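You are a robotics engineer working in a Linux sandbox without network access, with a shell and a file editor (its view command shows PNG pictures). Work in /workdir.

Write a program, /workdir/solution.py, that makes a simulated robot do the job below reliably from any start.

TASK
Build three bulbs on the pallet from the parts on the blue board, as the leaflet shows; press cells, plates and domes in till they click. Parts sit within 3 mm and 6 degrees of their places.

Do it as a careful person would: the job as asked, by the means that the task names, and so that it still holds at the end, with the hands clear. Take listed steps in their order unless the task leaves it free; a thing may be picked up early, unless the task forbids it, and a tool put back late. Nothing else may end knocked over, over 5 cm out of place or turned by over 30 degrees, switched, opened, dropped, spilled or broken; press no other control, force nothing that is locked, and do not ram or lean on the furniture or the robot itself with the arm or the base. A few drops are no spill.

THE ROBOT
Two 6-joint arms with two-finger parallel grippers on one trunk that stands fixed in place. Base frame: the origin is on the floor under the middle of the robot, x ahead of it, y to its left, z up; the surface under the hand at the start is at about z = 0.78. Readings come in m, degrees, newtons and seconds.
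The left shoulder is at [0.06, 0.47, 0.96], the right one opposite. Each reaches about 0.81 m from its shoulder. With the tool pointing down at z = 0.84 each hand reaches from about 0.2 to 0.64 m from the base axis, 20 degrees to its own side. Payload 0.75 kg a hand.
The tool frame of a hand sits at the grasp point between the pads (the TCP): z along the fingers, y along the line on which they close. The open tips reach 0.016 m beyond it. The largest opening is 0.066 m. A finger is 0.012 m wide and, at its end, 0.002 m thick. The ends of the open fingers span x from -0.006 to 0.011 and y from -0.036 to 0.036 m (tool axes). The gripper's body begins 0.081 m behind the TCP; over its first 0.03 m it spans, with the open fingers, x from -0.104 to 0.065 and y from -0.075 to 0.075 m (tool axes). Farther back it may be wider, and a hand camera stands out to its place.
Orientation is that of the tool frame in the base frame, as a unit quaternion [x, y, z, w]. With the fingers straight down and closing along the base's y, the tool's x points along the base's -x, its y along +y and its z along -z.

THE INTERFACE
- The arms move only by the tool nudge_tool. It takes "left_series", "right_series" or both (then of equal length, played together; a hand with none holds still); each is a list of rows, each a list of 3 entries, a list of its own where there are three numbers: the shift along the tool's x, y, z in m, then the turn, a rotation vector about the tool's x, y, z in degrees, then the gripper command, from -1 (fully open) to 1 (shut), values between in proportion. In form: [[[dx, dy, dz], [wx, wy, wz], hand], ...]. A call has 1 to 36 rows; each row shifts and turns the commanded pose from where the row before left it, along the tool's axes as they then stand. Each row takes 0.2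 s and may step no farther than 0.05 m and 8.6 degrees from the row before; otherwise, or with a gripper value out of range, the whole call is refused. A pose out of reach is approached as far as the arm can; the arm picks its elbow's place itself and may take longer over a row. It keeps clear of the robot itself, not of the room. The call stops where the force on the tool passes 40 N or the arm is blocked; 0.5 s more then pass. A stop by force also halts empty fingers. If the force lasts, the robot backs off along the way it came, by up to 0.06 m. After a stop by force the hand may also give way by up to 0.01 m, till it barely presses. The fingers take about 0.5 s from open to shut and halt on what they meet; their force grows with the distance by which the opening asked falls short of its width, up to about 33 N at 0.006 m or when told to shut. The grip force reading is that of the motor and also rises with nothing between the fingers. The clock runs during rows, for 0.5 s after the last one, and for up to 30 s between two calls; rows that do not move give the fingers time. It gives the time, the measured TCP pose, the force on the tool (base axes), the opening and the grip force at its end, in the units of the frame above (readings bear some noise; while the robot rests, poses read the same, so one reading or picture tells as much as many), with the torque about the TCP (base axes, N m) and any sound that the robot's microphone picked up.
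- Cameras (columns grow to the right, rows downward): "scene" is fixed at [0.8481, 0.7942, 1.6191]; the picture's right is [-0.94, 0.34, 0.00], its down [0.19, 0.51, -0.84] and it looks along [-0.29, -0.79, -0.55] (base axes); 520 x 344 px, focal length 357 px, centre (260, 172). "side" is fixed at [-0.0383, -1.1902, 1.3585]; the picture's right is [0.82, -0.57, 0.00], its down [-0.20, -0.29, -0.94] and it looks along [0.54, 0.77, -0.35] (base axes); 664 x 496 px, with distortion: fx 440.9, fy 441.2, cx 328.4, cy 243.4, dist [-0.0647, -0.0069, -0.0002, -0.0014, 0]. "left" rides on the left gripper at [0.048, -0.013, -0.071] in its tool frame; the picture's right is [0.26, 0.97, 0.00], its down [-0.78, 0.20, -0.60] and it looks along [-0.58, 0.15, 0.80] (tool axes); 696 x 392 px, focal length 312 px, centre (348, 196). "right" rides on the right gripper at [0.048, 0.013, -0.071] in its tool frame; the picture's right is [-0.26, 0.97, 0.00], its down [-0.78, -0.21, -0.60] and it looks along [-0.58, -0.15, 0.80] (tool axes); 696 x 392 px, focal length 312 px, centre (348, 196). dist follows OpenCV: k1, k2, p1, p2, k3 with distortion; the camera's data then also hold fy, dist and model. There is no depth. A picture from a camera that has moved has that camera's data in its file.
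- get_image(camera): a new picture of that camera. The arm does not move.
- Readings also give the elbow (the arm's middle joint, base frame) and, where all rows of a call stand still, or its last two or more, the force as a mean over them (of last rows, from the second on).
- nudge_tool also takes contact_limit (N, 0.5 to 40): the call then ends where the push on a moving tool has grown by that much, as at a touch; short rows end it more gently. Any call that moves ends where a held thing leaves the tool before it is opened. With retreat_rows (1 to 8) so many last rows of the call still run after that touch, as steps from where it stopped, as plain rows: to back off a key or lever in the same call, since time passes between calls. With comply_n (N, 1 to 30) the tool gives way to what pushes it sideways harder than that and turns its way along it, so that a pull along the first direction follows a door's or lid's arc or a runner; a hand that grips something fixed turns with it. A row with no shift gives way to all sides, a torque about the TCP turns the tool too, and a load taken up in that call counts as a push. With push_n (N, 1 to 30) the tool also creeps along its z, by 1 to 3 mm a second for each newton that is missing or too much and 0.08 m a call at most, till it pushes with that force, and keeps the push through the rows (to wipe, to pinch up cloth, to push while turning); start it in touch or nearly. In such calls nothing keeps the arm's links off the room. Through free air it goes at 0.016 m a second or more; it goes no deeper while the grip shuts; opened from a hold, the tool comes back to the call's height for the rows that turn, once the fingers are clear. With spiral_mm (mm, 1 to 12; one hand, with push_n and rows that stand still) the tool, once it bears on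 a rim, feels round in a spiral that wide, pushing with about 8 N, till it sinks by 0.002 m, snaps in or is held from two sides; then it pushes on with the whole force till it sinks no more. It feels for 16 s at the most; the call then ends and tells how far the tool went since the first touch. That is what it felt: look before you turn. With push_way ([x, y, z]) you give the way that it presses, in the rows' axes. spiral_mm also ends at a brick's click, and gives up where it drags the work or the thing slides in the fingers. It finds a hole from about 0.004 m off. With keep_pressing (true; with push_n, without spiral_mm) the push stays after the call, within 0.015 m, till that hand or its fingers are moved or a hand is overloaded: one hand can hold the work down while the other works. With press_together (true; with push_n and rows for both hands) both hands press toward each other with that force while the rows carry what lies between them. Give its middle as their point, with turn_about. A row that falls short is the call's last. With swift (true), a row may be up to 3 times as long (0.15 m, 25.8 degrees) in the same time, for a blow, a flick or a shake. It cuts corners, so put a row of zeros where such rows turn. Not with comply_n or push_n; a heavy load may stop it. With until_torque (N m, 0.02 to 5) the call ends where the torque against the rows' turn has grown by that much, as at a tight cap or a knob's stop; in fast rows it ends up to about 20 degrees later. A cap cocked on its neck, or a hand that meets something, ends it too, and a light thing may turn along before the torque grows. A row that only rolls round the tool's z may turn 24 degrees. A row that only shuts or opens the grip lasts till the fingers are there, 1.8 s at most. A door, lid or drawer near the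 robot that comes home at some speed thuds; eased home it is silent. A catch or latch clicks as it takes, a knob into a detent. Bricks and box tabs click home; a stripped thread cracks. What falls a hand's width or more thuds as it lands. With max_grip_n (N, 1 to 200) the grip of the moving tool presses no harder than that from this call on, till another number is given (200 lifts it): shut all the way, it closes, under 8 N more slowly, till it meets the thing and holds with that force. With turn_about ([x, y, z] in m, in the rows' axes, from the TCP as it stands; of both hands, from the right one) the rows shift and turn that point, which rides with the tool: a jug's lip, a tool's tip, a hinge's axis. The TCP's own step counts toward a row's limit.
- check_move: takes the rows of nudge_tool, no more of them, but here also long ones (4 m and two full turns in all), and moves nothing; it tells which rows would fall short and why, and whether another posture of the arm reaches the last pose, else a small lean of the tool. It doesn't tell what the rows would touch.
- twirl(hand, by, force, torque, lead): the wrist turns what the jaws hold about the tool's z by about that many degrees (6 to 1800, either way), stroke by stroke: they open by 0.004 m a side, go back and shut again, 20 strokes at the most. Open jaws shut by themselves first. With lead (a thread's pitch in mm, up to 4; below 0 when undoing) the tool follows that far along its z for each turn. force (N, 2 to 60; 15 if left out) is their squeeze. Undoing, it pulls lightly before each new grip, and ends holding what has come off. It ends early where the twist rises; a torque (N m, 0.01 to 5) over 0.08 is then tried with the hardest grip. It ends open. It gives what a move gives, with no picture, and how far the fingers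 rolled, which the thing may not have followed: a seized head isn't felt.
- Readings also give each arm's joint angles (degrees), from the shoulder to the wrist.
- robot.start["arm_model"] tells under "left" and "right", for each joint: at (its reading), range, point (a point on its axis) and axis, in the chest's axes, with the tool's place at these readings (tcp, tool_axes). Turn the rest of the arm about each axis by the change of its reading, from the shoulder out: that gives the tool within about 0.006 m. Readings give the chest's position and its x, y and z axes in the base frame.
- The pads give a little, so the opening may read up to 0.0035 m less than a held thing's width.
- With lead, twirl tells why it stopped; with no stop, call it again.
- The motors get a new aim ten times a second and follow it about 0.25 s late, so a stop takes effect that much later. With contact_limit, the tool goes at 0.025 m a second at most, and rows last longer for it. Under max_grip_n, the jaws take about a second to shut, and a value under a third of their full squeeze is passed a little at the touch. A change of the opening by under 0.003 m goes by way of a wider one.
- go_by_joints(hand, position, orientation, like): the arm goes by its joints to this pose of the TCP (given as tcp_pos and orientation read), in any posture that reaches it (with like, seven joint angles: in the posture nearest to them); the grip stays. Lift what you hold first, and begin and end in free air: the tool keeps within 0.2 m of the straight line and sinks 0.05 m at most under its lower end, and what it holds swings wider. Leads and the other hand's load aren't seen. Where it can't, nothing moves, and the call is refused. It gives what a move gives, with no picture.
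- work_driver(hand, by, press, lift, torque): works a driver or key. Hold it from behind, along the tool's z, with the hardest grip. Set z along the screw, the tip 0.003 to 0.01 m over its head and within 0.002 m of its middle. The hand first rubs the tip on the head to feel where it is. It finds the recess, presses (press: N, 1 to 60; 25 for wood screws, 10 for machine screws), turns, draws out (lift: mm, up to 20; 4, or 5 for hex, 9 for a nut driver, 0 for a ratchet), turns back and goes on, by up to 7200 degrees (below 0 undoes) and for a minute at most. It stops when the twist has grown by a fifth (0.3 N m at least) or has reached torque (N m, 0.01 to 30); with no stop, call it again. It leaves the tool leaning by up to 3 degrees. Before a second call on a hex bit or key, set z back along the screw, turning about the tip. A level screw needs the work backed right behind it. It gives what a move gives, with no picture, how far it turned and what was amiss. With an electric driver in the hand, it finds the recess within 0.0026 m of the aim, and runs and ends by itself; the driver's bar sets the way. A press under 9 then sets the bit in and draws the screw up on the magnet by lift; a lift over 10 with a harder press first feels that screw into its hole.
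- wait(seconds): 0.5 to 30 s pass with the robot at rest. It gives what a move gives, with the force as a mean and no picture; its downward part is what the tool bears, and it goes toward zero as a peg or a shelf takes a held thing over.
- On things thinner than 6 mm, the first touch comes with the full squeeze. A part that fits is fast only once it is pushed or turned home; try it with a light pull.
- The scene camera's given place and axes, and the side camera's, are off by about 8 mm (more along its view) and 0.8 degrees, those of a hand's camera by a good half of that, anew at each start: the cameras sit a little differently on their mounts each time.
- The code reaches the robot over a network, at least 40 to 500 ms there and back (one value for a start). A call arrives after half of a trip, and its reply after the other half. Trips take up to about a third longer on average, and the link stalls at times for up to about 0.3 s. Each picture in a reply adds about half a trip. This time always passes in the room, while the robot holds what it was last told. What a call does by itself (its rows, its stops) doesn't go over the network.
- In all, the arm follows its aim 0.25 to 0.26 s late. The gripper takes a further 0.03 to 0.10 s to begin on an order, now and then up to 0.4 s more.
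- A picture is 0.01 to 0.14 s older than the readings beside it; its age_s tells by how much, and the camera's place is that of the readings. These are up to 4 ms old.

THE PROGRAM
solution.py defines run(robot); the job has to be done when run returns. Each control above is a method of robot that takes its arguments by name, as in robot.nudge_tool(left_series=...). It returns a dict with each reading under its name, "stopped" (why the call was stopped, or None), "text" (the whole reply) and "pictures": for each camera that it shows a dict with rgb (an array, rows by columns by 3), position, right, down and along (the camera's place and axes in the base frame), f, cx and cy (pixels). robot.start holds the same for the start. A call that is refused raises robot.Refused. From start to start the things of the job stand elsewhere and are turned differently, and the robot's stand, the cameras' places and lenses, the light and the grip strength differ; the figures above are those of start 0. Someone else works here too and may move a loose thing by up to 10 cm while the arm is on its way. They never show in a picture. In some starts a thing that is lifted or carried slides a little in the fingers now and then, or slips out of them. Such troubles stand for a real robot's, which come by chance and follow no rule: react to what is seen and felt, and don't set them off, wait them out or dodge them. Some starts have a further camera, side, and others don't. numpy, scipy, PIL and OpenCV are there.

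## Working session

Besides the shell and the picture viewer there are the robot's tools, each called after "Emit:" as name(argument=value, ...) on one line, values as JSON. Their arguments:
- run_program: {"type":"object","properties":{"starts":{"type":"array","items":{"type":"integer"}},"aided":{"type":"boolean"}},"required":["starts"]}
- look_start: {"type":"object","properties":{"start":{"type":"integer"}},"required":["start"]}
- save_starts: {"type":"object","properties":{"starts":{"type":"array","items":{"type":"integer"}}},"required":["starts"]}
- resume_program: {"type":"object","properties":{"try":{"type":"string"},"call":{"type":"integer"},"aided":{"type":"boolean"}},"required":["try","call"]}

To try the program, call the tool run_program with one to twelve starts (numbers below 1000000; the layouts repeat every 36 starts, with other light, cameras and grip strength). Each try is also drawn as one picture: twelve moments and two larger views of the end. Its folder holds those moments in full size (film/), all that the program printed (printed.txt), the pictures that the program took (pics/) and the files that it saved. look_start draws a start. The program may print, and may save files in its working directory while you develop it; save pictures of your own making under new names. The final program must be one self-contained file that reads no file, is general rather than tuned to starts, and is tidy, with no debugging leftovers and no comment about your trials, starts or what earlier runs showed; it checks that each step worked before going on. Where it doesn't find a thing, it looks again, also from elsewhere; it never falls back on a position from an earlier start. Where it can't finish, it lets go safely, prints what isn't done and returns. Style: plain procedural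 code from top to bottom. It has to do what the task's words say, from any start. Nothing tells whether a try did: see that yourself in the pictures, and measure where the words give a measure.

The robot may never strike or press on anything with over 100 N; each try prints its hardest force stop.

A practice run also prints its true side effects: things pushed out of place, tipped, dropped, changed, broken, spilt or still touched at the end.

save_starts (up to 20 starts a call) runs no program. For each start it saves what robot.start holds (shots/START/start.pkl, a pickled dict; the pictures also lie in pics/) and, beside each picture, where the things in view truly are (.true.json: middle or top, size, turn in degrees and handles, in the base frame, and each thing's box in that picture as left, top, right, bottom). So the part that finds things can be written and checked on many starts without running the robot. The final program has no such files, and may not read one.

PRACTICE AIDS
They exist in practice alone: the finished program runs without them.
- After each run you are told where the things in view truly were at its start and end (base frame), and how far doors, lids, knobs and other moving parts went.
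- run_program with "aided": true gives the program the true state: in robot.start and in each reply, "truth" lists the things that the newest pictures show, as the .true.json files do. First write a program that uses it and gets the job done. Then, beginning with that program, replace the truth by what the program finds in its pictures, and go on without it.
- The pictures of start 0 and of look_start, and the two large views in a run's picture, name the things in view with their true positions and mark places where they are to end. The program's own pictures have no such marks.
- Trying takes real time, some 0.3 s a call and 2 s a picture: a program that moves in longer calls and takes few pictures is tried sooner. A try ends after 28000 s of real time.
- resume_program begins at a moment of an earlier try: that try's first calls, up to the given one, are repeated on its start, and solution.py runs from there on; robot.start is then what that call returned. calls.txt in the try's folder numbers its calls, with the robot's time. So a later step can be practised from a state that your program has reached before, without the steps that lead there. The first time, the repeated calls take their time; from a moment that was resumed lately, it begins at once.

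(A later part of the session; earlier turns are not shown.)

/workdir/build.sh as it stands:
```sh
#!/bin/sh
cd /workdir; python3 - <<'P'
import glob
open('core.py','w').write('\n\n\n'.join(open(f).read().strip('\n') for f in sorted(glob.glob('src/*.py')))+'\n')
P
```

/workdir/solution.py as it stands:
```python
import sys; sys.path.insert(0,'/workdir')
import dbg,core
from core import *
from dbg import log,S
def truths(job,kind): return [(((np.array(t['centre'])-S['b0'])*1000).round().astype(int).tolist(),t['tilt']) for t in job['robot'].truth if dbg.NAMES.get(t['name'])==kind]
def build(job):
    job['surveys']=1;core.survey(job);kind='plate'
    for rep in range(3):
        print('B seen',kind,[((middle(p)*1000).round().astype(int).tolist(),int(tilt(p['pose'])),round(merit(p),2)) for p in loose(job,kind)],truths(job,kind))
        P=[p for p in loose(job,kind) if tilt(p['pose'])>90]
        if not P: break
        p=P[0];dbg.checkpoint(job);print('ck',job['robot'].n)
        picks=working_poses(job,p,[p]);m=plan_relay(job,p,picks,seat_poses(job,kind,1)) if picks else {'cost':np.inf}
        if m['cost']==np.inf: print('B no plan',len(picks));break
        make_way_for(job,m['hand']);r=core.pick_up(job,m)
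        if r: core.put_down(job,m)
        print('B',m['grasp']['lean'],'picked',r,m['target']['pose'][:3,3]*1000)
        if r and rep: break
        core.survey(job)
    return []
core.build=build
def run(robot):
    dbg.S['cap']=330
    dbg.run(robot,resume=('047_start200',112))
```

```bash
cd /workdir; ./build.sh; python3 lint.py; head -1 v/all.txt | cut -c1-100; timeout 250 python3 fake.py $(cat v/all.txt | tr ' ' '\n' | head -1) 2>&1 | tail -5; cp core.py solution.py; cp core.py v/final_b.py; cp -r src v/src_final_b; head -40 solution.py; free -m
```

```text
unused [] dups []
move UNDEFINED {'pace', 'targets'}
034_start111:48 034_start112:48 034_start115:48 034_start116:48 034_start120:48 034_start130:48 034_
All three bulbs are built.
329
366
"""Build three bulbs on the pallet: housings, then cells, then plates, then domes.

All places are in the board's frame: the origin lies on the floor under the middle of the blue
board, x points away from the robot, y along the board and z up. Poses are 4 x 4 matrices,
lengths are metres and angles are degrees.
"""
import cv2
import numpy as np
from scipy import ndimage
from scipy.optimize import linear_sum_assignment
from scipy.spatial.transform import Rotation

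UP = np.array([0.0, 0.0, 1.0])
HANDS = ("left", "right")

# The board and what is fixed on it.
MAT_Z, BOARD_Z = 0.780, 0.788
BOARD_HALF = (0.12, 0.38)
PALLET_X, PALLET_HALF, PALLET_Z = 0.058, (0.038, 0.135), 0.7996
SOCKETS = [np.array([PALLET_X, y, 0.844]) for y in (0.095, 0.0, -0.095)]
SOCKET_RADII = (0.0258, 0.0212)
PEGS = [(0.062, 0.210), (0.062, 0.322), (-0.055, 0.285)]
CELL_RINGS = [(-0.07, 0.055), (-0.07, 0.115), (-0.07, 0.175)]
PLATE_PADS = [(-0.07, -0.035), (-0.07, -0.130), (-0.07, -0.225)]
DOME_PADS = [(0.062, -0.210), (0.062, -0.322), (-0.055, -0.328)]
HOLDERS = [(xy, radius, top) for places, radius, top in (
    (PEGS, 0.0091, 0.8105), (CELL_RINGS, 0.014, 0.8057), (PLATE_PADS, 0.02, 0.797),
    (DOME_PADS, 0.033, 0.795)) for xy in places]

# The arm, and a finger in the tool's frame with y counted from half the opening.
UPPER_ARM, FOREARM, WRIST_TO_TCP = 0.3058, 0.2999, 0.1999
JOINT_STIFFNESS = np.array([43, 265, 227, 10, 37, 10.4])
FULL_OPENING = 0.066
FINGERTIP = np.array([0.0043, 0.0, 0.0155])
FINGER_EDGES = np.array([[(7.59, 0.05, 15.59), (-1.2, -0.14, 15.17)],
                         [(-1.18, 0.1, 13.5), (-17.01, 4.51, -30.0)],
                         [(18.33, 21.9, -30.0), (9.57, 3.02, 13.5)]]) / 1000
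FINGER_WEDGE = np.array([(9.2, 0, 15.6), (9.2, 2.1, 15.6), (-0.6, 0, 15.2), (-0.6, 2.1, 15.2),
                         (22.4, 6.6, -50), (22.4, 30.6, -50), (-24.3, 6.6, -50),
                         (-24.3, 30, -50)]) / 1000
               total        used        free      shared  buff/cache   available
Mem:            3984         382        3359          13         500        3602
Swap:              0           0           0
```

Emit:
run_program(starts=[265,266,267,268,269,270,271,272,273,274,275])

```text
start 265: the program ran to its end; ended at 754 s after 411 calls; force stops 0; side effects: none; picture: runs/049_start265/film.png
truly, at the start (base frame, m): white housing middle [0.437, 0.01, 0.824], turned -90.0 degrees; white housing middle [0.326, 0.225, 0.816], turned 101.0 degrees; white housing middle [0.33, 0.034, 0.824], turned 76.0 degrees; wired cell middle [0.352, -0.088, 0.825], turned 143.0 degrees; light plate middle [0.275, -0.234, 0.802], turned 85.0 degrees; opal dome middle [0.437, -0.41, 0.815], turned -90.0 degrees; wired cell middle [0.359, -0.155, 0.825], turned 77.0 degrees; light plate middle [0.27, -0.321, 0.8], turned 22.0 degrees; opal dome middle [0.486, -0.558, 0.807], turned 160.0 degrees; wired cell middle [0.241, -0.072, 0.817], turned -8.0 degrees; light plate middle [0.262, -0.414, 0.798], turned -170.0 degrees; opal dome middle [0.319, -0.608, 0.804], turned 61.0 degrees; bulb pallet middle [0.433, -0.2, 0.816], turned -90.0 degrees; blue kit board middle [0.375, -0.2, 0.796], turned -90.0 degrees; bulb leaflet middle [0.625, -0.2, 0.913], turned -90.0 degrees
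truly, at the end (base frame, m): white housing middle [0.433, -0.105, 0.849], turned -120.0 degrees; white housing middle [0.433, -0.295, 0.849], turned 31.0 degrees; white housing middle [0.433, -0.199, 0.849], turned 53.0 degrees; wired cell middle [0.434, -0.198, 0.84], turned 53.0 degrees; light plate middle [0.433, -0.295, 0.886], turned 107.0 degrees; opal dome middle [0.433, -0.199, 0.903], turned -100.0 degrees; wired cell middle [0.434, -0.295, 0.84], turned 7.0 degrees; light plate middle [0.433, -0.199, 0.886], turned 112.0 degrees; opal dome middle [0.433, -0.105, 0.903], turned -132.0 degrees; wired cell middle [0.434, -0.105, 0.84], turned 31.0 degrees; light plate middle [0.433, -0.105, 0.886], turned -21.0 degrees; opal dome middle [0.433, -0.295, 0.903], turned 140.0 degrees; blue kit board middle [0.375, -0.2, 0.796], turned -90.0 degrees; bulb pallet middle [0.433, -0.2, 0.816], turned -90.0 degrees; green press button middle [0.646, -0.541, 0.857], slid to -0.0 (shut 0.0, open 0.005)
truly, parts that move: green press button slides from 0 (shut) to 5 (open) mm: -0 at the start, -0 to -0 on the way, -0 at the end; press ram slides from 0 (shut) to 105 (open) mm: 0 at the start, 0 to 0 on the way, 0 at the end; driver board turns from 0 (shut) to 170 (open) degrees: -0 at the start, -0 to -0 on the way, -0 at the end; driver board turns from 0 (shut) to 170 (open) degrees: -0 at the start, -0 to -0 on the way, -0 at the end; driver board turns from 0 (shut) to 170 (open) degrees: -0 at the start, -0 to -0 on the way, -0 at the end; battery lead turns from 0 (shut) to 110 (open) degrees: -0 at the start, -0 to -0 on the way, -0 at the end; battery lead turns from 0 (shut) to 110 (open) degrees: 0 at the start, 0 to 0 on the way, 0 at the end
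All three bulbs are built.

start 266: the program ran to its end; ended at 950 s after 496 calls; force stops 0; side effects: none; picture: runs/049_start266/film.png
truly, at the start (base frame, m): white housing middle [0.537, 0.01, 0.824], turned -90.0 degrees; white housing middle [0.501, 0.162, 0.824], turned 72.0 degrees; white housing middle [0.392, 0.091, 0.824], turned -30.0 degrees; wired cell middle [0.429, -0.111, 0.825], turned -2.0 degrees; light plate middle [0.44, -0.243, 0.801], turned 80.0 degrees; opal dome middle [0.537, -0.41, 0.815], turned -90.0 degrees; wired cell middle [0.455, -0.006, 0.825], turned -162.0 degrees; light plate middle [0.417, -0.329, 0.804], turned -171.0 degrees; opal dome middle [0.605, -0.541, 0.806], turned 127.0 degrees; wired cell middle [0.341, 0.002, 0.817], turned -89.0 degrees; light plate middle [0.4, -0.494, 0.802], turned 148.0 degrees; opal dome middle [0.485, -0.625, 0.8], turned 64.0 degrees; blue kit board middle [0.475, -0.2, 0.796], turned -90.0 degrees; bulb pallet middle [0.533, -0.2, 0.816], turned -90.0 degrees
truly, at the end (base frame, m): white housing middle [0.534, -0.105, 0.849], turned -97.0 degrees; white housing middle [0.532, -0.295, 0.849], turned 39.0 degrees; white housing middle [0.532, -0.2, 0.849], turned -38.0 degrees; wired cell middle [0.533, -0.295, 0.84], turned 13.0 degrees; light plate middle [0.532, -0.2, 0.886], turned 86.0 degrees; opal dome middle [0.532, -0.2, 0.903], turned -91.0 degrees; wired cell middle [0.532, -0.106, 0.84], turned -151.0 degrees; light plate middle [0.532, -0.295, 0.886], turned -172.0 degrees; opal dome middle [0.534, -0.105, 0.903], turned 168.0 degrees; wired cell middle [0.531, -0.201, 0.84], turned -142.0 degrees; light plate middle [0.534,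 -0.105, 0.886], turned -14.0 degrees; opal dome middle [0.532, -0.295, 0.903], turned 103.0 degrees; blue kit board middle [0.475, -0.2, 0.796], turned -90.0 degrees
truly, parts that move: green press button slides from 0 (shut) to 5 (open) mm: -0 at the start, -0 to -0 on the way, -0 at the end; press ram slides from 0 (shut) to 105 (open) mm: 0 at the start, 0 to 0 on the way, 0 at the end; driver board turns from 0 (shut) to 170 (open) degrees: -0 at the start, -0 to -0 on the way, -0 at the end; driver board turns from 0 (shut) to 170 (open) degrees: -0 at the start, -0 to -0 on the way, -0 at the end; driver board turns from 0 (shut) to 170 (open) degrees: -0 at the start, -0 to -0 on the way, -0 at the end; battery lead turns from 0 (shut) to 110 (open) degrees: 0 at the start, 0 to 0 on the way, 0 at the end
All three bulbs are built.

start 267: the program ran to its end; ended at 1409 s after 696 calls; force stops 0; side effects: none; picture: runs/049_start267/film.png
truly, at the start (base frame, m): white housing middle [0.27, -0.102, 0.824], turned 80.0 degrees; white housing middle [0.451, 0.049, 0.824], turned -7.0 degrees; white housing middle [0.299, 0.066, 0.824], turned 125.0 degrees; wired cell middle [0.32, 0.162, 0.817], turned 54.0 degrees; light plate middle [0.332, -0.292, 0.802], turned 146.0 degrees; opal dome middle [0.452, -0.655, 0.804], turned 103.0 degrees; wired cell middle [0.552, 0.013, 0.817], turned 21.0 degrees; light plate middle [0.278, -0.566, 0.801], turned -81.0 degrees; opal dome middle [0.528, -0.527, 0.802], turned 80.0 degrees; wired cell middle [0.373, -0.05, 0.825], turned 45.0 degrees; light plate middle [0.365, -0.472, 0.795], turned 33.0 degrees; opal dome middle [0.296, -0.673, 0.8], turned -63.0 degrees; bulb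 pallet middle [0.433, -0.25, 0.816], turned -90.0 degrees; blue kit board middle [0.375, -0.25, 0.796], turned -90.0 degrees; bulb leaflet middle [0.614, -0.249, 0.913], turned -92.0 degrees; empty housing middle [0.735, 0.148, 0.812], turned -35.0 degrees
truly, at the end (base frame, m): white housing middle [0.432, -0.344, 0.849], turned 38.0 degrees; white housing middle [0.432, -0.155, 0.849], turned 15.0 degrees; white housing middle [0.432, -0.25, 0.849], turned 84.0 degrees; wired cell middle [0.431, -0.345, 0.84], turned -147.0 degrees; light plate middle [0.432, -0.155, 0.886], turned -160.0 degrees; opal dome middle [0.435, -0.405, 0.81], turned -164.0 degrees; wired cell middle [0.434, -0.156, 0.84], turned -16.0 degrees; light plate middle [0.432, -0.344, 0.886], turned -40.0 degrees; opal dome middle [0.432, -0.155, 0.903], turned 110.0 degrees; wired cell middle [0.434, -0.249, 0.84], turned 24.0 degrees; light plate middle [0.432, -0.25, 0.886], turned 80.0 degrees; opal dome middle [0.432, -0.344, 0.903], turned -2.0 degrees; blue kit board middle [0.375, -0.25, 0.796], turned -90.0 degrees; bulb pallet middle [0.433, -0.25, 0.816], turned -90.0 degrees; green press button middle [0.646, -0.591, 0.857], slid to -0.0 (shut 0.0, open 0.005); bulb leaflet middle [0.614, -0.249, 0.913], turned -92.0 degrees
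truly, parts that move: green press button slides from 0 (shut) to 5 (open) mm: -0 at the start, -0 to -0 on the way, -0 at the end; press ram slides from 0 (shut) to 105 (open) mm: 0 at the start, 0 to 0 on the way, 0 at the end; driver board turns from 0 (shut) to 170 (open) degrees: -0 at the start, -0 to -0 on the way, -0 at the end; driver board turns from 0 (shut) to 170 (open) degrees: -0 at the start, -0 to -0 on the way, -0 at the end; driver board turns from 0 (shut) to 170 (open) degrees: -0 at the start, -0 to -0 on the way, -0 at the end; battery lead turns from 0 (shut) to 110 (open) degrees: -0 at the start, -0 to -0 on the way, -0 at the end; battery lead turns from 0 (shut) to 110 (open) degrees: -0 at the start, -0 to -0 on the way, -0 at the end; battery lead turns from 0 (shut) to 110 (open) degrees: 0 at the start, 0 to 0 on the way, 0 at the end
Not done: bulb 2 has no dome clicked in

start 268: the program ran to its end; ended at 863 s after 477 calls; force stops 0; side effects: none; picture: runs/049_start268/film.png
truly, at the start (base frame, m): white housing middle [0.487, 0.01, 0.824], turned -90.0 degrees; white housing middle [0.593, 0.117, 0.816], turned 177.0 degrees; white housing middle [0.376, 0.058, 0.824], turned -117.0 degrees; wired cell middle [0.295, -0.132, 0.817], turned 25.0 degrees; light plate middle [0.35, -0.218, 0.804], turned -104.0 degrees; opal dome middle [0.487, -0.41, 0.815], turned -90.0 degrees; wired cell middle [0.381, 0.167, 0.825], turned -23.0 degrees; light plate middle [0.355, -0.33, 0.804], turned -20.0 degrees; opal dome middle [0.574, -0.541, 0.804], turned 7.0 degrees; wired cell middle [0.386, -0.085, 0.825], turned -92.0 degrees; light plate middle [0.4, -0.428, 0.8], turned 71.0 degrees; opal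 dome middle [0.474, -0.605, 0.804], turned 149.0 degrees; blue kit board middle [0.425, -0.2, 0.796], turned -90.0 degrees; bulb pallet middle [0.483, -0.2, 0.816], turned -90.0 degrees; bulb leaflet middle [0.661, -0.219, 0.913], turned -89.0 degrees
truly, at the end (base frame, m): white housing middle [0.483, -0.199, 0.849], turned -98.0 degrees; white housing middle [0.482, -0.295, 0.849], turned 77.0 degrees; white housing middle [0.483, -0.104, 0.849], turned -146.0 degrees; wired cell middle [0.484, -0.295, 0.84], turned 25.0 degrees; light plate middle [0.482, -0.295, 0.886], turned -123.0 degrees; opal dome middle [0.482, -0.295, 0.903], turned -120.0 degrees; wired cell middle [0.482, -0.106, 0.84], turned -123.0 degrees; light plate middle [0.483, -0.199, 0.886], turned 10.0 degrees; opal dome middle [0.483, -0.104, 0.903], turned 47.0 degrees; wired cell middle [0.482, -0.2, 0.84], turned -143.0 degrees; light plate middle [0.483, -0.104, 0.886], turned 111.0 degrees; opal dome middle [0.483, -0.199, 0.903], turned -130.0 degrees; blue kit board middle [0.425, -0.2, 0.796], turned -90.0 degrees; bulb pallet middle [0.483, -0.2, 0.816], turned -90.0 degrees
truly, parts that move: green press button slides from 0 (shut) to 5 (open) mm: -0 at the start, -0 to -0 on the way, -0 at the end; press ram slides from 0 (shut) to 105 (open) mm: 0 at the start, 0 to 0 on the way, 0 at the end; driver board turns from 0 (shut) to 170 (open) degrees: -0 at the start, -0 to -0 on the way, -0 at the end; driver board turns from 0 (shut) to 170 (open) degrees: -0 at the start, -0 to -0 on the way, -0 at the end; driver board turns from 0 (shut) to 170 (open) degrees: -0 at the start, -0 to -0 on the way, -0 at the end; battery lead turns from 0 (shut) to 110 (open) degrees: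 -0 at the start, -0 to -0 on the way, -0 at the end
All three bulbs are built.

start 269: the program ran to its end; ended at 1722 s after 572 calls; force stops 0; side effects: none; picture: runs/049_start269/film.png
truly, at the start (base frame, m): white housing middle [0.516, 0.185, 0.824], turned -141.0 degrees; white housing middle [0.528, 0.325, 0.816], turned -79.0 degrees; white housing middle [0.39, 0.217, 0.824], turned -102.0 degrees; wired cell middle [0.411, 0.295, 0.817], turned -122.0 degrees; light plate middle [0.355, -0.135, 0.804], turned -90.0 degrees; opal dome middle [0.539, -0.381, 0.808], turned 18.0 degrees; wired cell middle [0.295, 0.047, 0.817], turned 98.0 degrees; light plate middle [0.355, -0.23, 0.804], turned -20.0 degrees; opal dome middle [0.503, -0.513, 0.804], turned -112.0 degrees; wired cell middle [0.473, -0.27, 0.825], turned -101.0 degrees; light plate middle [0.318, -0.342, 0.8], turned 94.0 degrees; opal dome middle [0.327, -0.473, 0.808], turned -120.0 degrees; blue kit board middle [0.425, -0.1, 0.796], turned -90.0 degrees; bulb pallet middle [0.483, -0.1, 0.816], turned -90.0 degrees; bulb leaflet middle [0.675, -0.1, 0.913], turned -90.0 degrees
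truly, at the end (base frame, m): white housing middle [0.484, -0.006, 0.849], turned -128.0 degrees; white housing middle [0.482, -0.1, 0.849], turned -32.0 degrees; white housing middle [0.553, -0.12, 0.836], turned -96.0 degrees; wired cell middle [0.411, 0.295, 0.817], turned -122.0 degrees; light plate middle [0.355, -0.135, 0.804], turned -90.0 degrees; opal dome middle [0.539, -0.381, 0.808], turned 18.0 degrees; wired cell middle [0.295, 0.047, 0.817], turned 98.0 degrees; light plate middle [0.355, -0.23, 0.804], turned -20.0 degrees; opal dome middle [0.503, -0.513, 0.804], turned -112.0 degrees; wired cell middle [0.473, -0.27, 0.825], turned -101.0 degrees; light plate middle [0.317, -0.342, 0.799], turned 94.0 degrees; opal dome middle [0.327, -0.473, 0.808], turned -120.0 degrees; battery middle [0.338, -0.73, 0.793], turned -4.0 degrees; driver board middle [0.359, -0.75, 0.786], turned to -0.0 degrees (shut 0.0, open 170.0); driver board middle [0.412, -0.732, 0.786], turned to -0.0 degrees (shut 0.0, open 170.0); battery middle [0.437, -0.754, 0.793], turned 174.0 degrees
truly, parts that move: driver board turns from 0 (shut) to 170 (open) degrees: -0 at the start, -0 to -0 on the way, -0 at the end; driver board turns from 0 (shut) to 170 (open) degrees: -0 at the start, -0 to -0 on the way, -0 at the end; driver board turns from 0 (shut) to 170 (open) degrees: -0 at the start, -0 to -0 on the way, -0 at the end; green press button slides from 0 (shut) to 5 (open) mm: -0 at the start, -0 to -0 on the way, -0 at the end; press ram slides from 0 (shut) to 105 (open) mm: 0 at the start, 0 to 0 on the way, 0 at the end; battery lead turns from 0 (shut) to 110 (open) degrees: 0 at the start, 0 to 0 on the way, -0 at the end; battery lead turns from 0 (shut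) to 110 (open) degrees: 0 at the start, 0 to 0 on the way, 0 at the end; battery lead turns from 0 (shut) to 110 (open) degrees: -0 at the start, -0 to -0 on the way, -0 at the end
Not done: bulb 3 has no housing clicked in; bulb 1 has no cell clicked in; bulb 2 has no cell clicked in; bulb 3 has no cell clicked in; bulb 1 has no plate clicked in; bulb 2 has no plate clicked in; bulb 3 has no plate clicked in; bulb 1 has no dome clicked in; bulb 2 has no dome clicked in; bulb 3 has no dome clicked in

start 270: the program ran to its end; ended at 1294 s after 647 calls; force stops 2, the hardest at 43 N; side effects: none; picture: runs/049_start270/film.png
truly, at the start (base frame, m): white housing middle [0.463, 0.07, 0.824], turned 67.0 degrees; white housing middle [0.439, 0.201, 0.824], turned -76.0 degrees; white housing middle [0.282, 0.209, 0.824], turned 134.0 degrees; wired cell middle [0.278, -0.008, 0.825], turned -73.0 degrees; light plate middle [0.339, -0.185, 0.801], turned -165.0 degrees; opal dome middle [0.531, -0.444, 0.8], turned 165.0 degrees; wired cell middle [0.346, 0.021, 0.825], turned -112.0 degrees; light plate middle [0.261, -0.281, 0.798], turned 169.0 degrees; opal dome middle [0.437, -0.472, 0.815], turned -90.0 degrees; wired cell middle [0.243, -0.151, 0.817], turned -127.0 degrees; light plate middle [0.308, -0.463, 0.805], turned -157.0 degrees; opal dome middle [0.271, -0.565, 0.8], turned 35.0 degrees; bulb pallet middle [0.433, -0.15, 0.816], turned -90.0 degrees; blue kit board middle [0.375, -0.15, 0.796], turned -90.0 degrees; bulb leaflet middle [0.625, -0.15, 0.913], turned -90.0 degrees
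truly, at the end (base frame, m): white housing middle [0.434, -0.15, 0.849], turned 116.0 degrees; white housing middle [0.434, -0.054, 0.849], turned -53.0 degrees; white housing middle [0.434, -0.246, 0.849], turned 83.0 degrees; wired cell middle [0.433, -0.152, 0.84], turned -123.0 degrees; light plate middle [0.434, -0.054, 0.886], turned -124.0 degrees; opal dome middle [0.531, -0.444, 0.8], turned 165.0 degrees; wired cell middle [0.433, -0.056, 0.84], turned -121.0 degrees; light plate middle [0.262, -0.273, 0.798], turned 168.0 degrees; opal dome middle [0.437, -0.472, 0.815], turned -90.0 degrees; wired cell middle [0.433, -0.246, 0.84], turned -158.0 degrees; light plate middle [0.308, -0.463, 0.805], turned -157.0 degrees; opal dome middle [0.271, -0.565, 0.8], turned 35.0 degrees; blue kit board middle [0.375, -0.15, 0.796], turned -90.0 degrees; green press button middle [0.646, -0.491, 0.857], slid to -0.0 (shut 0.0, open 0.005); battery middle [0.288, -0.78, 0.793], turned -4.0 degrees; bulb pallet middle [0.434, -0.15, 0.816], turned -90.0 degrees
truly, parts that move: green press button slides from 0 (shut) to 5 (open) mm: -0 at the start, -0 to -0 on the way, -0 at the end; driver board turns from 0 (shut) to 170 (open) degrees: -0 at the start, -0 to -0 on the way, -0 at the end; driver board turns from 0 (shut) to 170 (open) degrees: -0 at the start, -0 to -0 on the way, -0 at the end; press ram slides from 0 (shut) to 105 (open) mm: 0 at the start, 0 to 0 on the way, 0 at the end; battery lead turns from 0 (shut) to 110 (open) degrees: -0 at the start, -0 to -0 on the way, -0 at the end; driver board turns from 0 (shut) to 170 (open) degrees: -0 at the start, -0 to -0 on the way, -0 at the end
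Not done: bulb 2 has no plate clicked in; bulb 3 has no plate clicked in; bulb 1 has no dome clicked in; bulb 2 has no dome clicked in; bulb 3 has no dome clicked in

start 271: the program ran to its end; ended at 918 s after 423 calls; force stops 0; side effects: none; picture: runs/049_start271/film.png
truly, at the start (base frame, m): white housing middle [0.479, 0.224, 0.824], turned 156.0 degrees; white housing middle [0.368, 0.251, 0.816], turned -78.0 degrees; white housing middle [0.264, 0.061, 0.824], turned -6.0 degrees; wired cell middle [0.344, -0.127, 0.825], turned 111.0 degrees; light plate middle [0.328, -0.237, 0.8], turned -65.0 degrees; opal dome middle [0.437, -0.36, 0.815], turned -90.0 degrees; wired cell middle [0.27, -0.032, 0.825], turned 113.0 degrees; light plate middle [0.533, -0.433, 0.787], turned 146.0 degrees; opal dome middle [0.437, -0.472, 0.815], turned -90.0 degrees; wired cell middle [0.579, 0.125, 0.817], turned -148.0 degrees; light plate middle [0.273, -0.449, 0.8], turned 62.0 degrees; opal dome middle [0.339, -0.548, 0.805], turned 10.0 degrees; bulb pallet middle [0.433, -0.15, 0.816], turned -90.0 degrees; blue kit board middle [0.375, -0.15, 0.796], turned -90.0 degrees; bulb leaflet middle [0.625, -0.15, 0.913], turned -90.0 degrees
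truly, at the end (base frame, m): white housing middle [0.433, -0.055, 0.849], turned 170.0 degrees; white housing middle [0.432, -0.245, 0.849], turned -127.0 degrees; white housing middle [0.433, -0.151, 0.849], turned -36.0 degrees; wired cell middle [0.433, -0.245, 0.84], turned 32.0 degrees; light plate middle [0.433, -0.151, 0.886], turned -66.0 degrees; opal dome middle [0.432, -0.245, 0.903], turned -110.0 degrees; wired cell middle [0.434, -0.15, 0.84], turned 53.0 degrees; light plate middle [0.433, -0.055, 0.886], turned -165.0 degrees; opal dome middle [0.433, -0.151, 0.903], turned -50.0 degrees; wired cell middle [0.432, -0.055, 0.84], turned 149.0 degrees; light plate middle [0.432, -0.245, 0.886], turned 96.0 degrees; opal dome middle [0.433, -0.055, 0.903], turned 140.0 degrees; green press button middle [0.646, -0.491, 0.857], slid to -0.0 (shut 0.0, open 0.005); battery middle [0.288, -0.78, 0.793], turned -4.0 degrees; blue kit board middle [0.375, -0.15, 0.796], turned -90.0 degrees; driver board middle [0.362, -0.782, 0.786], turned to -0.0 degrees (shut 0.0, open 170.0)
truly, parts that move: green press button slides from 0 (shut) to 5 (open) mm: -0 at the start, -0 to -0 on the way, -0 at the end; driver board turns from 0 (shut) to 170 (open) degrees: -0 at the start, -0 to -0 on the way, -0 at the end; driver board turns from 0 (shut) to 170 (open) degrees: -0 at the start, -0 to -0 on the way, -0 at the end; press ram slides from 0 (shut) to 105 (open) mm: 0 at the start, 0 to 0 on the way, 0 at the end; battery lead turns from 0 (shut) to 110 (open) degrees: -0 at the start, -0 to -0 on the way, -0 at the end; driver board turns from 0 (shut) to 170 (open) degrees: -0 at the start, -0 to -0 on the way, -0 at the end
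All three bulbs are built.

start 272: the program ran to its end; ended at 851 s after 414 calls; force stops 0; side effects: none; picture: runs/049_start272/film.png
truly, at the start (base frame, m): white housing middle [0.41, 0.101, 0.824], turned -161.0 degrees; white housing middle [0.546, 0.216, 0.816], turned -95.0 degrees; white housing middle [0.327, 0.237, 0.824], turned 174.0 degrees; wired cell middle [0.246, -0.05, 0.817], turned -48.0 degrees; light plate middle [0.305, -0.135, 0.804], turned -90.0 degrees; opal dome middle [0.295, -0.516, 0.8], turned -16.0 degrees; wired cell middle [0.268, 0.025, 0.825], turned 179.0 degrees; light plate middle [0.285, -0.211, 0.802], turned -3.0 degrees; opal dome middle [0.394, -0.521, 0.8], turned 8.0 degrees; wired cell middle [0.289, 0.138, 0.825], turned 49.0 degrees; light plate middle [0.276, -0.341, 0.801], turned -85.0 degrees; opal dome middle [0.537, -0.422, 0.8], turned -98.0 degrees; bulb pallet middle [0.433, -0.1, 0.816], turned -90.0 degrees; blue kit board middle [0.375, -0.1, 0.796], turned -90.0 degrees; bulb leaflet middle [0.62, -0.109, 0.913], turned -91.0 degrees
truly, at the end (base frame, m): white housing middle [0.433, -0.1, 0.849], turned 174.0 degrees; white housing middle [0.432, -0.195, 0.849], turned -156.0 degrees; white housing middle [0.433, -0.005, 0.849], turned -146.0 degrees; wired cell middle [0.431, -0.196, 0.84], turned -153.0 degrees; light plate middle [0.432, -0.195, 0.886], turned -95.0 degrees; opal dome middle [0.433, -0.005, 0.903], turned -65.0 degrees; wired cell middle [0.431, -0.1, 0.84], turned -151.0 degrees; light plate middle [0.433, -0.005, 0.886], turned -90.0 degrees; opal dome middle [0.432, -0.195, 0.903], turned 78.0 degrees; wired cell middle [0.434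, -0.005, 0.84], turned -38.0 degrees; light plate middle [0.433, -0.1, 0.886], turned -175.0 degrees; opal dome middle [0.433, -0.1, 0.903], turned -67.0 degrees; battery middle [0.288, -0.73, 0.793], turned -4.0 degrees; driver board middle [0.362, -0.732, 0.786], turned to -0.0 degrees (shut 0.0, open 170.0); driver board middle [0.309, -0.75, 0.786], turned to -0.0 degrees (shut 0.0, open 170.0); battery middle [0.387, -0.754, 0.793], turned 174.0 degrees
truly, parts that move: driver board turns from 0 (shut) to 170 (open) degrees: -0 at the start, -0 to -0 on the way, -0 at the end; driver board turns from 0 (shut) to 170 (open) degrees: -0 at the start, -0 to -0 on the way, -0 at the end; driver board turns from 0 (shut) to 170 (open) degrees: -0 at the start, -0 to -0 on the way, -0 at the end; green press button slides from 0 (shut) to 5 (open) mm: -0 at the start, -0 to -0 on the way, -0 at the end; press ram slides from 0 (shut) to 105 (open) mm: 0 at the start, 0 to 0 on the way, 0 at the end
All three bulbs are built.

start 273: the program ran to its end; ended at 1369 s after 644 calls; force stops 0; side effects: none; picture: runs/049_start273/film.png
truly, at the start (base frame, m): white housing middle [0.266, 0.126, 0.824], turned -3.0 degrees; white housing middle [0.372, 0.327, 0.824], turned -168.0 degrees; white housing middle [0.352, 0.21, 0.824], turned 9.0 degrees; wired cell middle [0.528, 0.242, 0.817], turned 112.0 degrees; light plate middle [0.343, -0.055, 0.8], turned 107.0 degrees; opal dome middle [0.452, -0.47, 0.8], turned -115.0 degrees; wired cell middle [0.441, 0.247, 0.825], turned 28.0 degrees; light plate middle [0.322, -0.16, 0.803], turned 175.0 degrees; opal dome middle [0.437, -0.372, 0.815], turned -90.0 degrees; wired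 cell middle [0.409, -0.212, 0.825], turned 177.0 degrees; light plate middle [0.422, -0.27, 0.805], turned 97.0 degrees; opal dome middle [0.311, -0.316, 0.815], turned 72.0 degrees; bulb pallet middle [0.433, -0.05, 0.816], turned -90.0 degrees; blue kit board middle [0.375, -0.05, 0.796], turned -90.0 degrees; bulb leaflet middle [0.625, -0.05, 0.913], turned -90.0 degrees
truly, at the end (base frame, m): white housing middle [0.434, -0.145, 0.849], turned -3.0 degrees; white housing middle [0.432, -0.05, 0.849], turned -151.0 degrees; white housing middle [0.433, 0.044, 0.849], turned -30.0 degrees; wired cell middle [0.432, 0.046, 0.84], turned 99.0 degrees; light plate middle [0.433, 0.044, 0.886], turned 81.0 degrees; opal dome middle [0.433, 0.044, 0.903], turned -126.0 degrees; wired cell middle [0.434, -0.05, 0.84], turned -17.0 degrees; light plate middle [0.432, -0.05, 0.886], turned -180.0 degrees; opal dome middle [0.432, -0.05, 0.903], turned -90.0 degrees; wired cell middle [0.432, -0.145, 0.84], turned -174.0 degrees; light plate middle [0.434, -0.145, 0.886], turned 96.0 degrees; opal dome middle [0.434, -0.145, 0.903], turned -62.0 degrees; battery middle [0.288, -0.68, 0.793], turned -4.0 degrees; driver board middle [0.362, -0.682, 0.786], turned to -0.0 degrees (shut 0.0, open 170.0); driver board middle [0.309, -0.7, 0.786], turned to -0.0 degrees (shut 0.0, open 170.0); battery middle [0.387, -0.704, 0.793], turned 174.0 degrees
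truly, parts that move: driver board turns from 0 (shut) to 170 (open) degrees: -0 at the start, -0 to -0 on the way, -0 at the end; driver board turns from 0 (shut) to 170 (open) degrees: -0 at the start, -0 to -0 on the way, -0 at the end; driver board turns from 0 (shut) to 170 (open) degrees: -0 at the start, -0 to -0 on the way, -0 at the end; green press button slides from 0 (shut) to 5 (open) mm: -0 at the start, -0 to -0 on the way, -0 at the end; press ram slides from 0 (shut) to 105 (open) mm: 0 at the start, 0 to 0 on the way, 0 at the end; battery lead turns from 0 (shut) to 110 (open) degrees: 0 at the start, 0 to 0 on the way, -0 at the end; battery lead turns from 0 (shut) to 110 (open) degrees: 0 at the start, 0 to 0 on the way, 0 at the end; battery lead turns from 0 (shut) to 110 (open) degrees: -0 at the start, -0 to -0 on the way, -0 at the end
All three bulbs are built.

start 274: the program ran to its end; ended at 760 s after 402 calls; force stops 0; side effects: none; picture: runs/049_start274/film.png
truly, at the start (base frame, m): white housing middle [0.274, 0.078, 0.824], turned 83.0 degrees; white housing middle [0.45, 0.379, 0.802], turned 166.0 degrees; white housing middle [0.285, 0.257, 0.824], turned 118.0 degrees; wired cell middle [0.416, 0.259, 0.825], turned 31.0 degrees; light plate middle [0.283, -0.074, 0.803], turned 175.0 degrees; opal dome middle [0.485, -0.324, 0.808], turned 34.0 degrees; wired cell middle [0.241, 0.177, 0.817], turned -20.0 degrees; light plate middle [0.272, -0.231, 0.795], turned 28.0 degrees; opal dome middle [0.508, -0.436, 0.804], turned 126.0 degrees; wired cell middle [0.319, 0.168, 0.825], turned -113.0 degrees; light plate middle [0.373, -0.334, 0.795], turned -134.0 degrees; opal dome middle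 [0.352, -0.449, 0.805], turned -14.0 degrees; blue kit board middle [0.375, -0.05, 0.796], turned -90.0 degrees; bulb pallet middle [0.433, -0.05, 0.816], turned -90.0 degrees; bulb leaflet middle [0.616, -0.012, 0.913], turned -89.0 degrees
truly, at the end (base frame, m): white housing middle [0.433, -0.146, 0.849], turned 50.0 degrees; white housing middle [0.433, -0.051, 0.849], turned 52.0 degrees; white housing middle [0.433, 0.044, 0.849], turned 69.0 degrees; wired cell middle [0.434, 0.044, 0.84], turned 0.0 degrees; light plate middle [0.433, 0.044, 0.886], turned -146.0 degrees; opal dome middle [0.433, -0.051, 0.903], turned 64.0 degrees; wired cell middle [0.433, -0.052, 0.84], turned -60.0 degrees; light plate middle [0.433, -0.146, 0.886], turned -3.0 degrees; opal dome middle [0.433, 0.044, 0.903], turned -135.0 degrees; wired cell middle [0.432, -0.146, 0.84], turned -164.0 degrees; light plate middle [0.433, -0.051, 0.886], turned -55.0 degrees; opal dome middle [0.433, -0.146, 0.903], turned 65.0 degrees; battery middle [0.288, -0.68, 0.793], turned -4.0 degrees; driver board middle [0.362, -0.682, 0.786], turned to -0.0 degrees (shut 0.0, open 170.0); driver board middle [0.309, -0.7, 0.786], turned to -0.0 degrees (shut 0.0, open 170.0); battery middle [0.387, -0.704, 0.793], turned 174.0 degrees
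truly, parts that move: driver board turns from 0 (shut) to 170 (open) degrees: -0 at the start, -0 to -0 on the way, -0 at the end; green press button slides from 0 (shut) to 5 (open) mm: -0 at the start, -0 to -0 on the way, -0 at the end; press ram slides from 0 (shut) to 105 (open) mm: 0 at the start, 0 to 0 on the way, 0 at the end; driver board turns from 0 (shut) to 170 (open) degrees: -0 at the start, -0 to -0 on the way, -0 at the end; driver board turns from 0 (shut) to 170 (open) degrees: -0 at the start, -0 to -0 on the way, -0 at the end; battery lead turns from 0 (shut) to 110 (open) degrees: 0 at the start, 0 to 0 on the way, 0 at the end
All three bulbs are built.

start 275: the program ran to its end; ended at 891 s after 451 calls; force stops 0; side effects: none; picture: runs/049_start275/film.png
truly, at the start (base frame, m): white housing middle [0.368, 0.139, 0.824], turned -94.0 degrees; white housing middle [0.261, 0.212, 0.824], turned 2.0 degrees; white housing middle [0.274, 0.042, 0.824], turned 115.0 degrees; wired cell middle [0.35, 0.381, 0.817], turned 41.0 degrees; light plate middle [0.305, -0.085, 0.804], turned -90.0 degrees; opal dome middle [0.407, -0.449, 0.805], turned -133.0 degrees; wired cell middle [0.439, 0.193, 0.825], turned 172.0 degrees; light plate middle [0.305, -0.18, 0.804], turned -20.0 degrees; opal dome middle [0.526, -0.408, 0.804], turned -169.0 degrees; wired cell middle [0.275, 0.309, 0.825], turned 160.0 degrees; light plate middle [0.309, -0.303, 0.802], turned -168.0 degrees; opal dome middle [0.297, -0.458, 0.804], turned -168.0 degrees; blue kit board middle [0.375, -0.05, 0.796], turned -90.0 degrees; bulb pallet middle [0.433, -0.05, 0.816], turned -90.0 degrees; bulb leaflet middle [0.625, -0.025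, 0.913], turned -90.0 degrees
truly, at the end (base frame, m): white housing middle [0.434, -0.051, 0.849], turned -141.0 degrees; white housing middle [0.433, 0.045, 0.849], turned 46.0 degrees; white housing middle [0.433, -0.146, 0.849], turned 85.0 degrees; wired cell middle [0.435, 0.044, 0.84], turned -32.0 degrees; light plate middle [0.433, 0.045, 0.886], turned -94.0 degrees; opal dome middle [0.434, -0.051, 0.903], turned -22.0 degrees; wired cell middle [0.433, -0.049, 0.84], turned 126.0 degrees; light plate middle [0.433, -0.146, 0.886], turned -9.0 degrees; opal dome middle [0.433, 0.045, 0.903], turned -89.0 degrees; wired cell middle [0.434, -0.145, 0.84], turned 50.0 degrees; light plate middle [0.434, -0.051, 0.886], turned -49.0 degrees; opal dome middle [0.433, -0.146, 0.903], turned -87.0 degrees; battery middle [0.288, -0.68, 0.793], turned -4.0 degrees; driver board middle [0.309, -0.7, 0.786], turned to -0.0 degrees (shut 0.0, open 170.0); driver board middle [0.362, -0.682, 0.786], turned to -0.0 degrees (shut 0.0, open 170.0); battery middle [0.387, -0.704, 0.793], turned 174.0 degrees
truly, parts that move: driver board turns from 0 (shut) to 170 (open) degrees: -0 at the start, -0 to -0 on the way, -0 at the end; driver board turns from 0 (shut) to 170 (open) degrees: -0 at the start, -0 to -0 on the way, -0 at the end; driver board turns from 0 (shut) to 170 (open) degrees: -0 at the start, -0 to -0 on the way, -0 at the end; green press button slides from 0 (shut) to 5 (open) mm: -0 at the start, -0 to -0 on the way, -0 at the end; press ram slides from 0 (shut) to 105 (open) mm: 0 at the start, 0 to 0 on the way, 0 at the end; battery lead turns from 0 (shut) to 110 (open) degrees: 0 at the start, 0 to 0 on the way, 0 at the end; battery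 lead turns from 0 (shut) to 110 (open) degrees: -0 at the start, -0 to -0 on the way, -0 at the end; battery lead turns from 0 (shut) to 110 (open) degrees: 0 at the start, 0 to 0 on the way, 0 at the end
All three bulbs are built.
```

```bash
cd /workdir; cat sheet.py; head -30 runs/049_start270/calls.txt | cut -c1-250; grep -n -i "stop\|thud\|pop" runs/049_start270/calls.txt | cut -c1-250 | head -30; ls runs/049_start270/pics | wc -l
```

```text
import sys,glob,os,cv2,numpy as np
r=sys.argv[1];nums=[]
for a in sys.argv[2:]:
    lo,_,hi=a.partition('-');nums+=range(int(lo),int(hi or lo)+1)
calls=[l.split() for l in open('/workdir/runs/%s/calls.txt'%r) if 'get_image' in l]
F={int(os.path.basename(f).split('_')[0]):f for f in glob.glob('/workdir/runs/%s/pics/*.png'%r)}
F={k+1:F[n] for k,n in enumerate(sorted(n for n in F if n>0))};print(len(F),len(calls))
W=int(os.environ.get('W',4));w=1392//W;h=w*392//696;ims=[]
for n in nums:
    if n not in F: continue
    im=cv2.resize(cv2.imread(F[n]),(w,h),interpolation=cv2.INTER_AREA)
    cv2.putText(im,'%d c%s %ss %s'%(n,calls[n-1][0],calls[n-1][1],F[n].split('_')[-1][0]),(3,14),0,.45,(0,255,255),1);ims.append(im)
ims+=[0*ims[0]]*(-len(ims)%W)
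cv2.imwrite('/workdir/v/'+os.environ.get('O','a')+'.png',np.vstack([np.hstack(ims[i:i+W]) for i in range(0,len(ims),W)]))
1 4.9 s nudge_tool
2 10.7 s nudge_tool
3 10.8 s get_image
4 14.7 s nudge_tool
5 14.7 s get_image
6 18.4 s nudge_tool
7 18.5 s get_image
8 21.3 s nudge_tool
9 21.4 s get_image
10 24.3 s nudge_tool
11 24.4 s get_image
12 26.6 s nudge_tool
13 26.7 s get_image
14 29.5 s nudge_tool
15 29.6 s get_image
16 32.3 s nudge_tool
17 32.4 s get_image
18 35.3 s nudge_tool
19 36.6 s nudge_tool
20 36.7 s get_image
21 44.7 s nudge_tool
22 49.8 s nudge_tool
23 49.8 s get_image
24 52.1 s nudge_tool
25 52.2 s get_image
26 54.6 s nudge_tool
27 54.7 s get_image
28 57.4 s nudge_tool
29 57.4 s get_image
30 60.7 s nudge_tool
376
```

View /workdir/runs/049_start270/film.png

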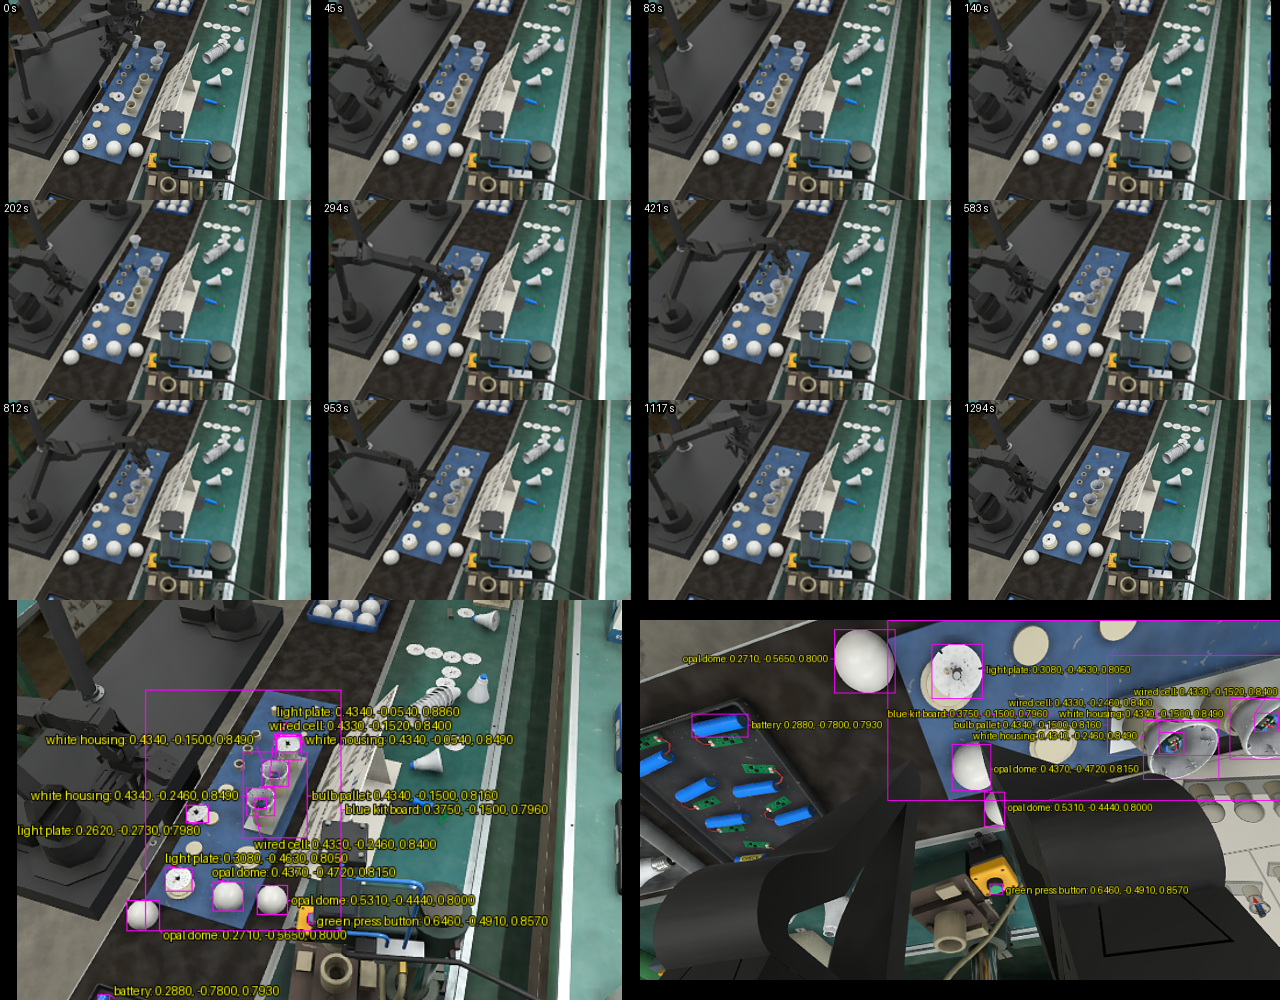

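```bash
cd /workdir; grep -c get_image runs/049_start270/calls.txt; awk '/get_image/{n++; printf "%d:c%s@%d ", n,$1,$2}' runs/049_start270/calls.txt; echo; cat runs/049_start270/printed.txt; grep -v "nudge_tool$\|get_image$" runs/049_start270/calls.txt | head
```

```text
184
1:c3@10 2:c5@14 3:c7@18 4:c9@21 5:c11@24 6:c13@26 7:c15@29 8:c17@32 9:c20@36 10:c23@49 11:c25@52 12:c27@54 13:c29@57 14:c31@60 15:c33@63 16:c35@68 17:c37@71 18:c39@76 19:c41@78 20:c43@83 21:c45@87 22:c48@92 23:c51@126 24:c60@144 25:c62@150 26:c79@177 27:c82@187 28:c84@191 29:c87@205 30:c95@221 31:c97@224 32:c104@235 33:c107@246 34:c118@266 35:c120@271 36:c129@288 37:c144@315 38:c146@320 39:c148@326 40:c150@333 41:c158@349 42:c160@356 43:c175@385 44:c177@389 45:c179@393 46:c181@399 47:c192@412 48:c194@416 49:c220@454 50:c227@464 51:c229@468 52:c257@510 53:c264@519 54:c266@523 55:c293@561 56:c305@582 57:c307@586 58:c309@589 59:c311@592 60:c313@596 61:c315@602 62:c317@605 63:c319@609 64:c321@613 65:c324@623 66:c326@626 67:c328@628 68:c330@634 69:c332@636 70:c334@641 71:c336@643 72:c338@648 73:c340@652 74:c342@654 75:c344@657 76:c346@673 77:c358@696 78:c360@698 79:c362@701 80:c364@705 81:c366@708 82:c368@712 83:c370@716 84:c372@720 85:c374@722 86:c377@731 87:c379@735 88:c381@738 89:c383@741 90:c385@745 91:c387@751 92:c389@755 93:c391@758 94:c393@764 95:c395@770 96:c397@774 97:c399@788 98:c413@805 99:c415@809 100:c426@825 101:c437@846 102:c439@848 103:c441@852 104:c443@856 105:c445@859 106:c447@861 107:c449@865 108:c451@868 109:c454@877 110:c456@880 111:c458@883 112:c460@888 113:c462@893 114:c464@900 115:c466@904 116:c468@907 117:c470@912 118:c472@916 119:c474@921 120:c476@926 121:c478@939 122:c491@960 123:c493@964 124:c495@967 125:c497@971 126:c499@977 127:c501@979 128:c503@983 129:c505@988 130:c507@990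 131:c510@1001 132:c512@1005 133:c514@1008 134:c516@1010 135:c518@1017 136:c520@1021 137:c522@1025 138:c524@1031 139:c526@1034 140:c528@1037 141:c530@1042 142:c532@1053 143:c544@1076 144:c546@1080 145:c548@1083 146:c550@1086 147:c552@1092 148:c554@1098 149:c556@1101 150:c558@1103 151:c561@1113 152:c563@1116 153:c565@1120 154:c567@1124 155:c569@1126 156:c571@1128 157:c573@1133 158:c575@1137 159:c577@1140 160:c579@1147 161:c581@1153 162:c583@1158 163:c585@1170 164:c597@1192 165:c599@1195 166:c601@1197 167:c603@1199 168:c605@1202 169:c607@1207 170:c609@1213 171:c611@1217 172:c613@1220 173:c616@1230 174:c618@1232 175:c620@1235 176:c622@1237 177:c624@1240 178:c626@1245 179:c628@1248 180:c630@1254 181:c632@1258 182:c634@1261 183:c636@1263 184:c638@1277 
Not done: bulb 2 has no plate clicked in; bulb 3 has no plate clicked in; bulb 1 has no dome clicked in; bulb 2 has no dome clicked in; bulb 3 has no dome clicked in
```

```bash
cd /workdir; O=a python3 sheet.py 049_start270 55 76 97 98 100 121 142 163 184 56 77 101; cat pl.py; for x in $(cat v/all.txt); do s=${x#*start}; s=${s%:*}; echo -n "$((s%36))=$x "; done; awk '$1>=426 && $1<=437 || $1>=478 && $1<=491' runs/049_start270/calls.txt | tr '\n' ';'
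```

```text
184 184
"""offline: plan whole jobs with perfect execution. pl.py RUN_start:ck ..."""
import sys,time
from off import *
from multiprocessing import Pool
def simulate(job,name):
    o=['== %s'%name];t0=time.process_time();l=[]
    for it in range(30):
        k=kind_due(job)
        if k is None: break
        m=plan_rescue(job,k) or (plan_move(job,k) if loose(job,k) else None)
        if not m: l.append('NONE(%s %s)'%(k,[((middle(p)[:2]*1000).round(),int(tilt(p['pose']))) for p in loose(job,k)]));break
        g=m['grasp'];T=m['target']
        l.append('%s%s%s%s>%s L%d c%.0f'%(g['kind'][0].upper(),m['hand'][0],'n' if g['width']==.064 else '',' t%d'%tilt(m['part']['pose']) if tilt(m['part']['pose'])>25 else '',T.get('socket','(%d,%d%s)'%(*(T['pose'][:2,3]*1000),' lying' if tilt(T['pose'])>45 else '')),g['lean'],m['cost']))
        forget(job,m['part']);new=dict(T,home=True,views=[])
        if m['part'].get('sided') and 'socket' not in T: new.update(pose=m['put']@inverse(m['pick'])@m['part']['pose'],sided=True)
        job['parts'].append(new)
    return '%s %.0fs: '%(name,time.process_time()-t0)+' | '.join(l)
def one(a):
    r,n=a.split(':');job=dbg.load_ck('/workdir/runs/%s/ck_%s.pkl'%(r,n),False);dbg.upgrade(job)
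    return simulate(job,'%2d %s'%(int(r.split('start')[1])%36,r))
if __name__=='__main__':
    cv2.setNumThreads(1)
    for o in Pool(2).imap(one,sys.argv[1:]): print(o,flush=True)
3=034_start111:48 4=034_start112:48 7=034_start115:48 8=034_start116:48 12=034_start120:48 22=034_start130:48 24=034_start132:48 1=035_start145:48 2=035_start146:48 4=035_start148:48 5=035_start149:48 6=035_start150:48 26=035_start170:48 27=035_start171:48 29=035_start173:48 31=035_start175:48 33=035_start177:48 34=035_start178:48 1=037_start181:48 10=037_start190:55 13=037_start193:48 15=037_start195:48 16=037_start196:48 17=037_start197:48 18=037_start198:48 19=037_start199:56 20=037_start200:48 21=037_start201:49 23=037_start203:55 32=041_start212:54 25=041_start205:48 426 825.6 s get_image;427 828.0 s nudge_tool;428 829.6 s nudge_tool;429 830.8 s nudge_tool;430 831.8 s nudge_tool;431 832.8 s nudge_tool;432 833.8 s nudge_tool;433 835.5 s nudge_tool;434 838.2 s nudge_tool;435 842.6 s nudge_tool;436 846.0 s nudge_tool;437 846.1 s get_image;478 939.1 s get_image;479 940.6 s nudge_tool;480 942.6 s nudge_tool;481 944.2 s nudge_tool;482 945.2 s nudge_tool;483 946.4 s nudge_tool;484 947.4 s nudge_tool;485 948.4 s nudge_tool;486 949.4 s nudge_tool;487 950.1 s nudge_tool;488 952.8 s nudge_tool;489 957.0 s nudge_tool;490 960.8 s nudge_tool;491 960.9 s get_image;
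```

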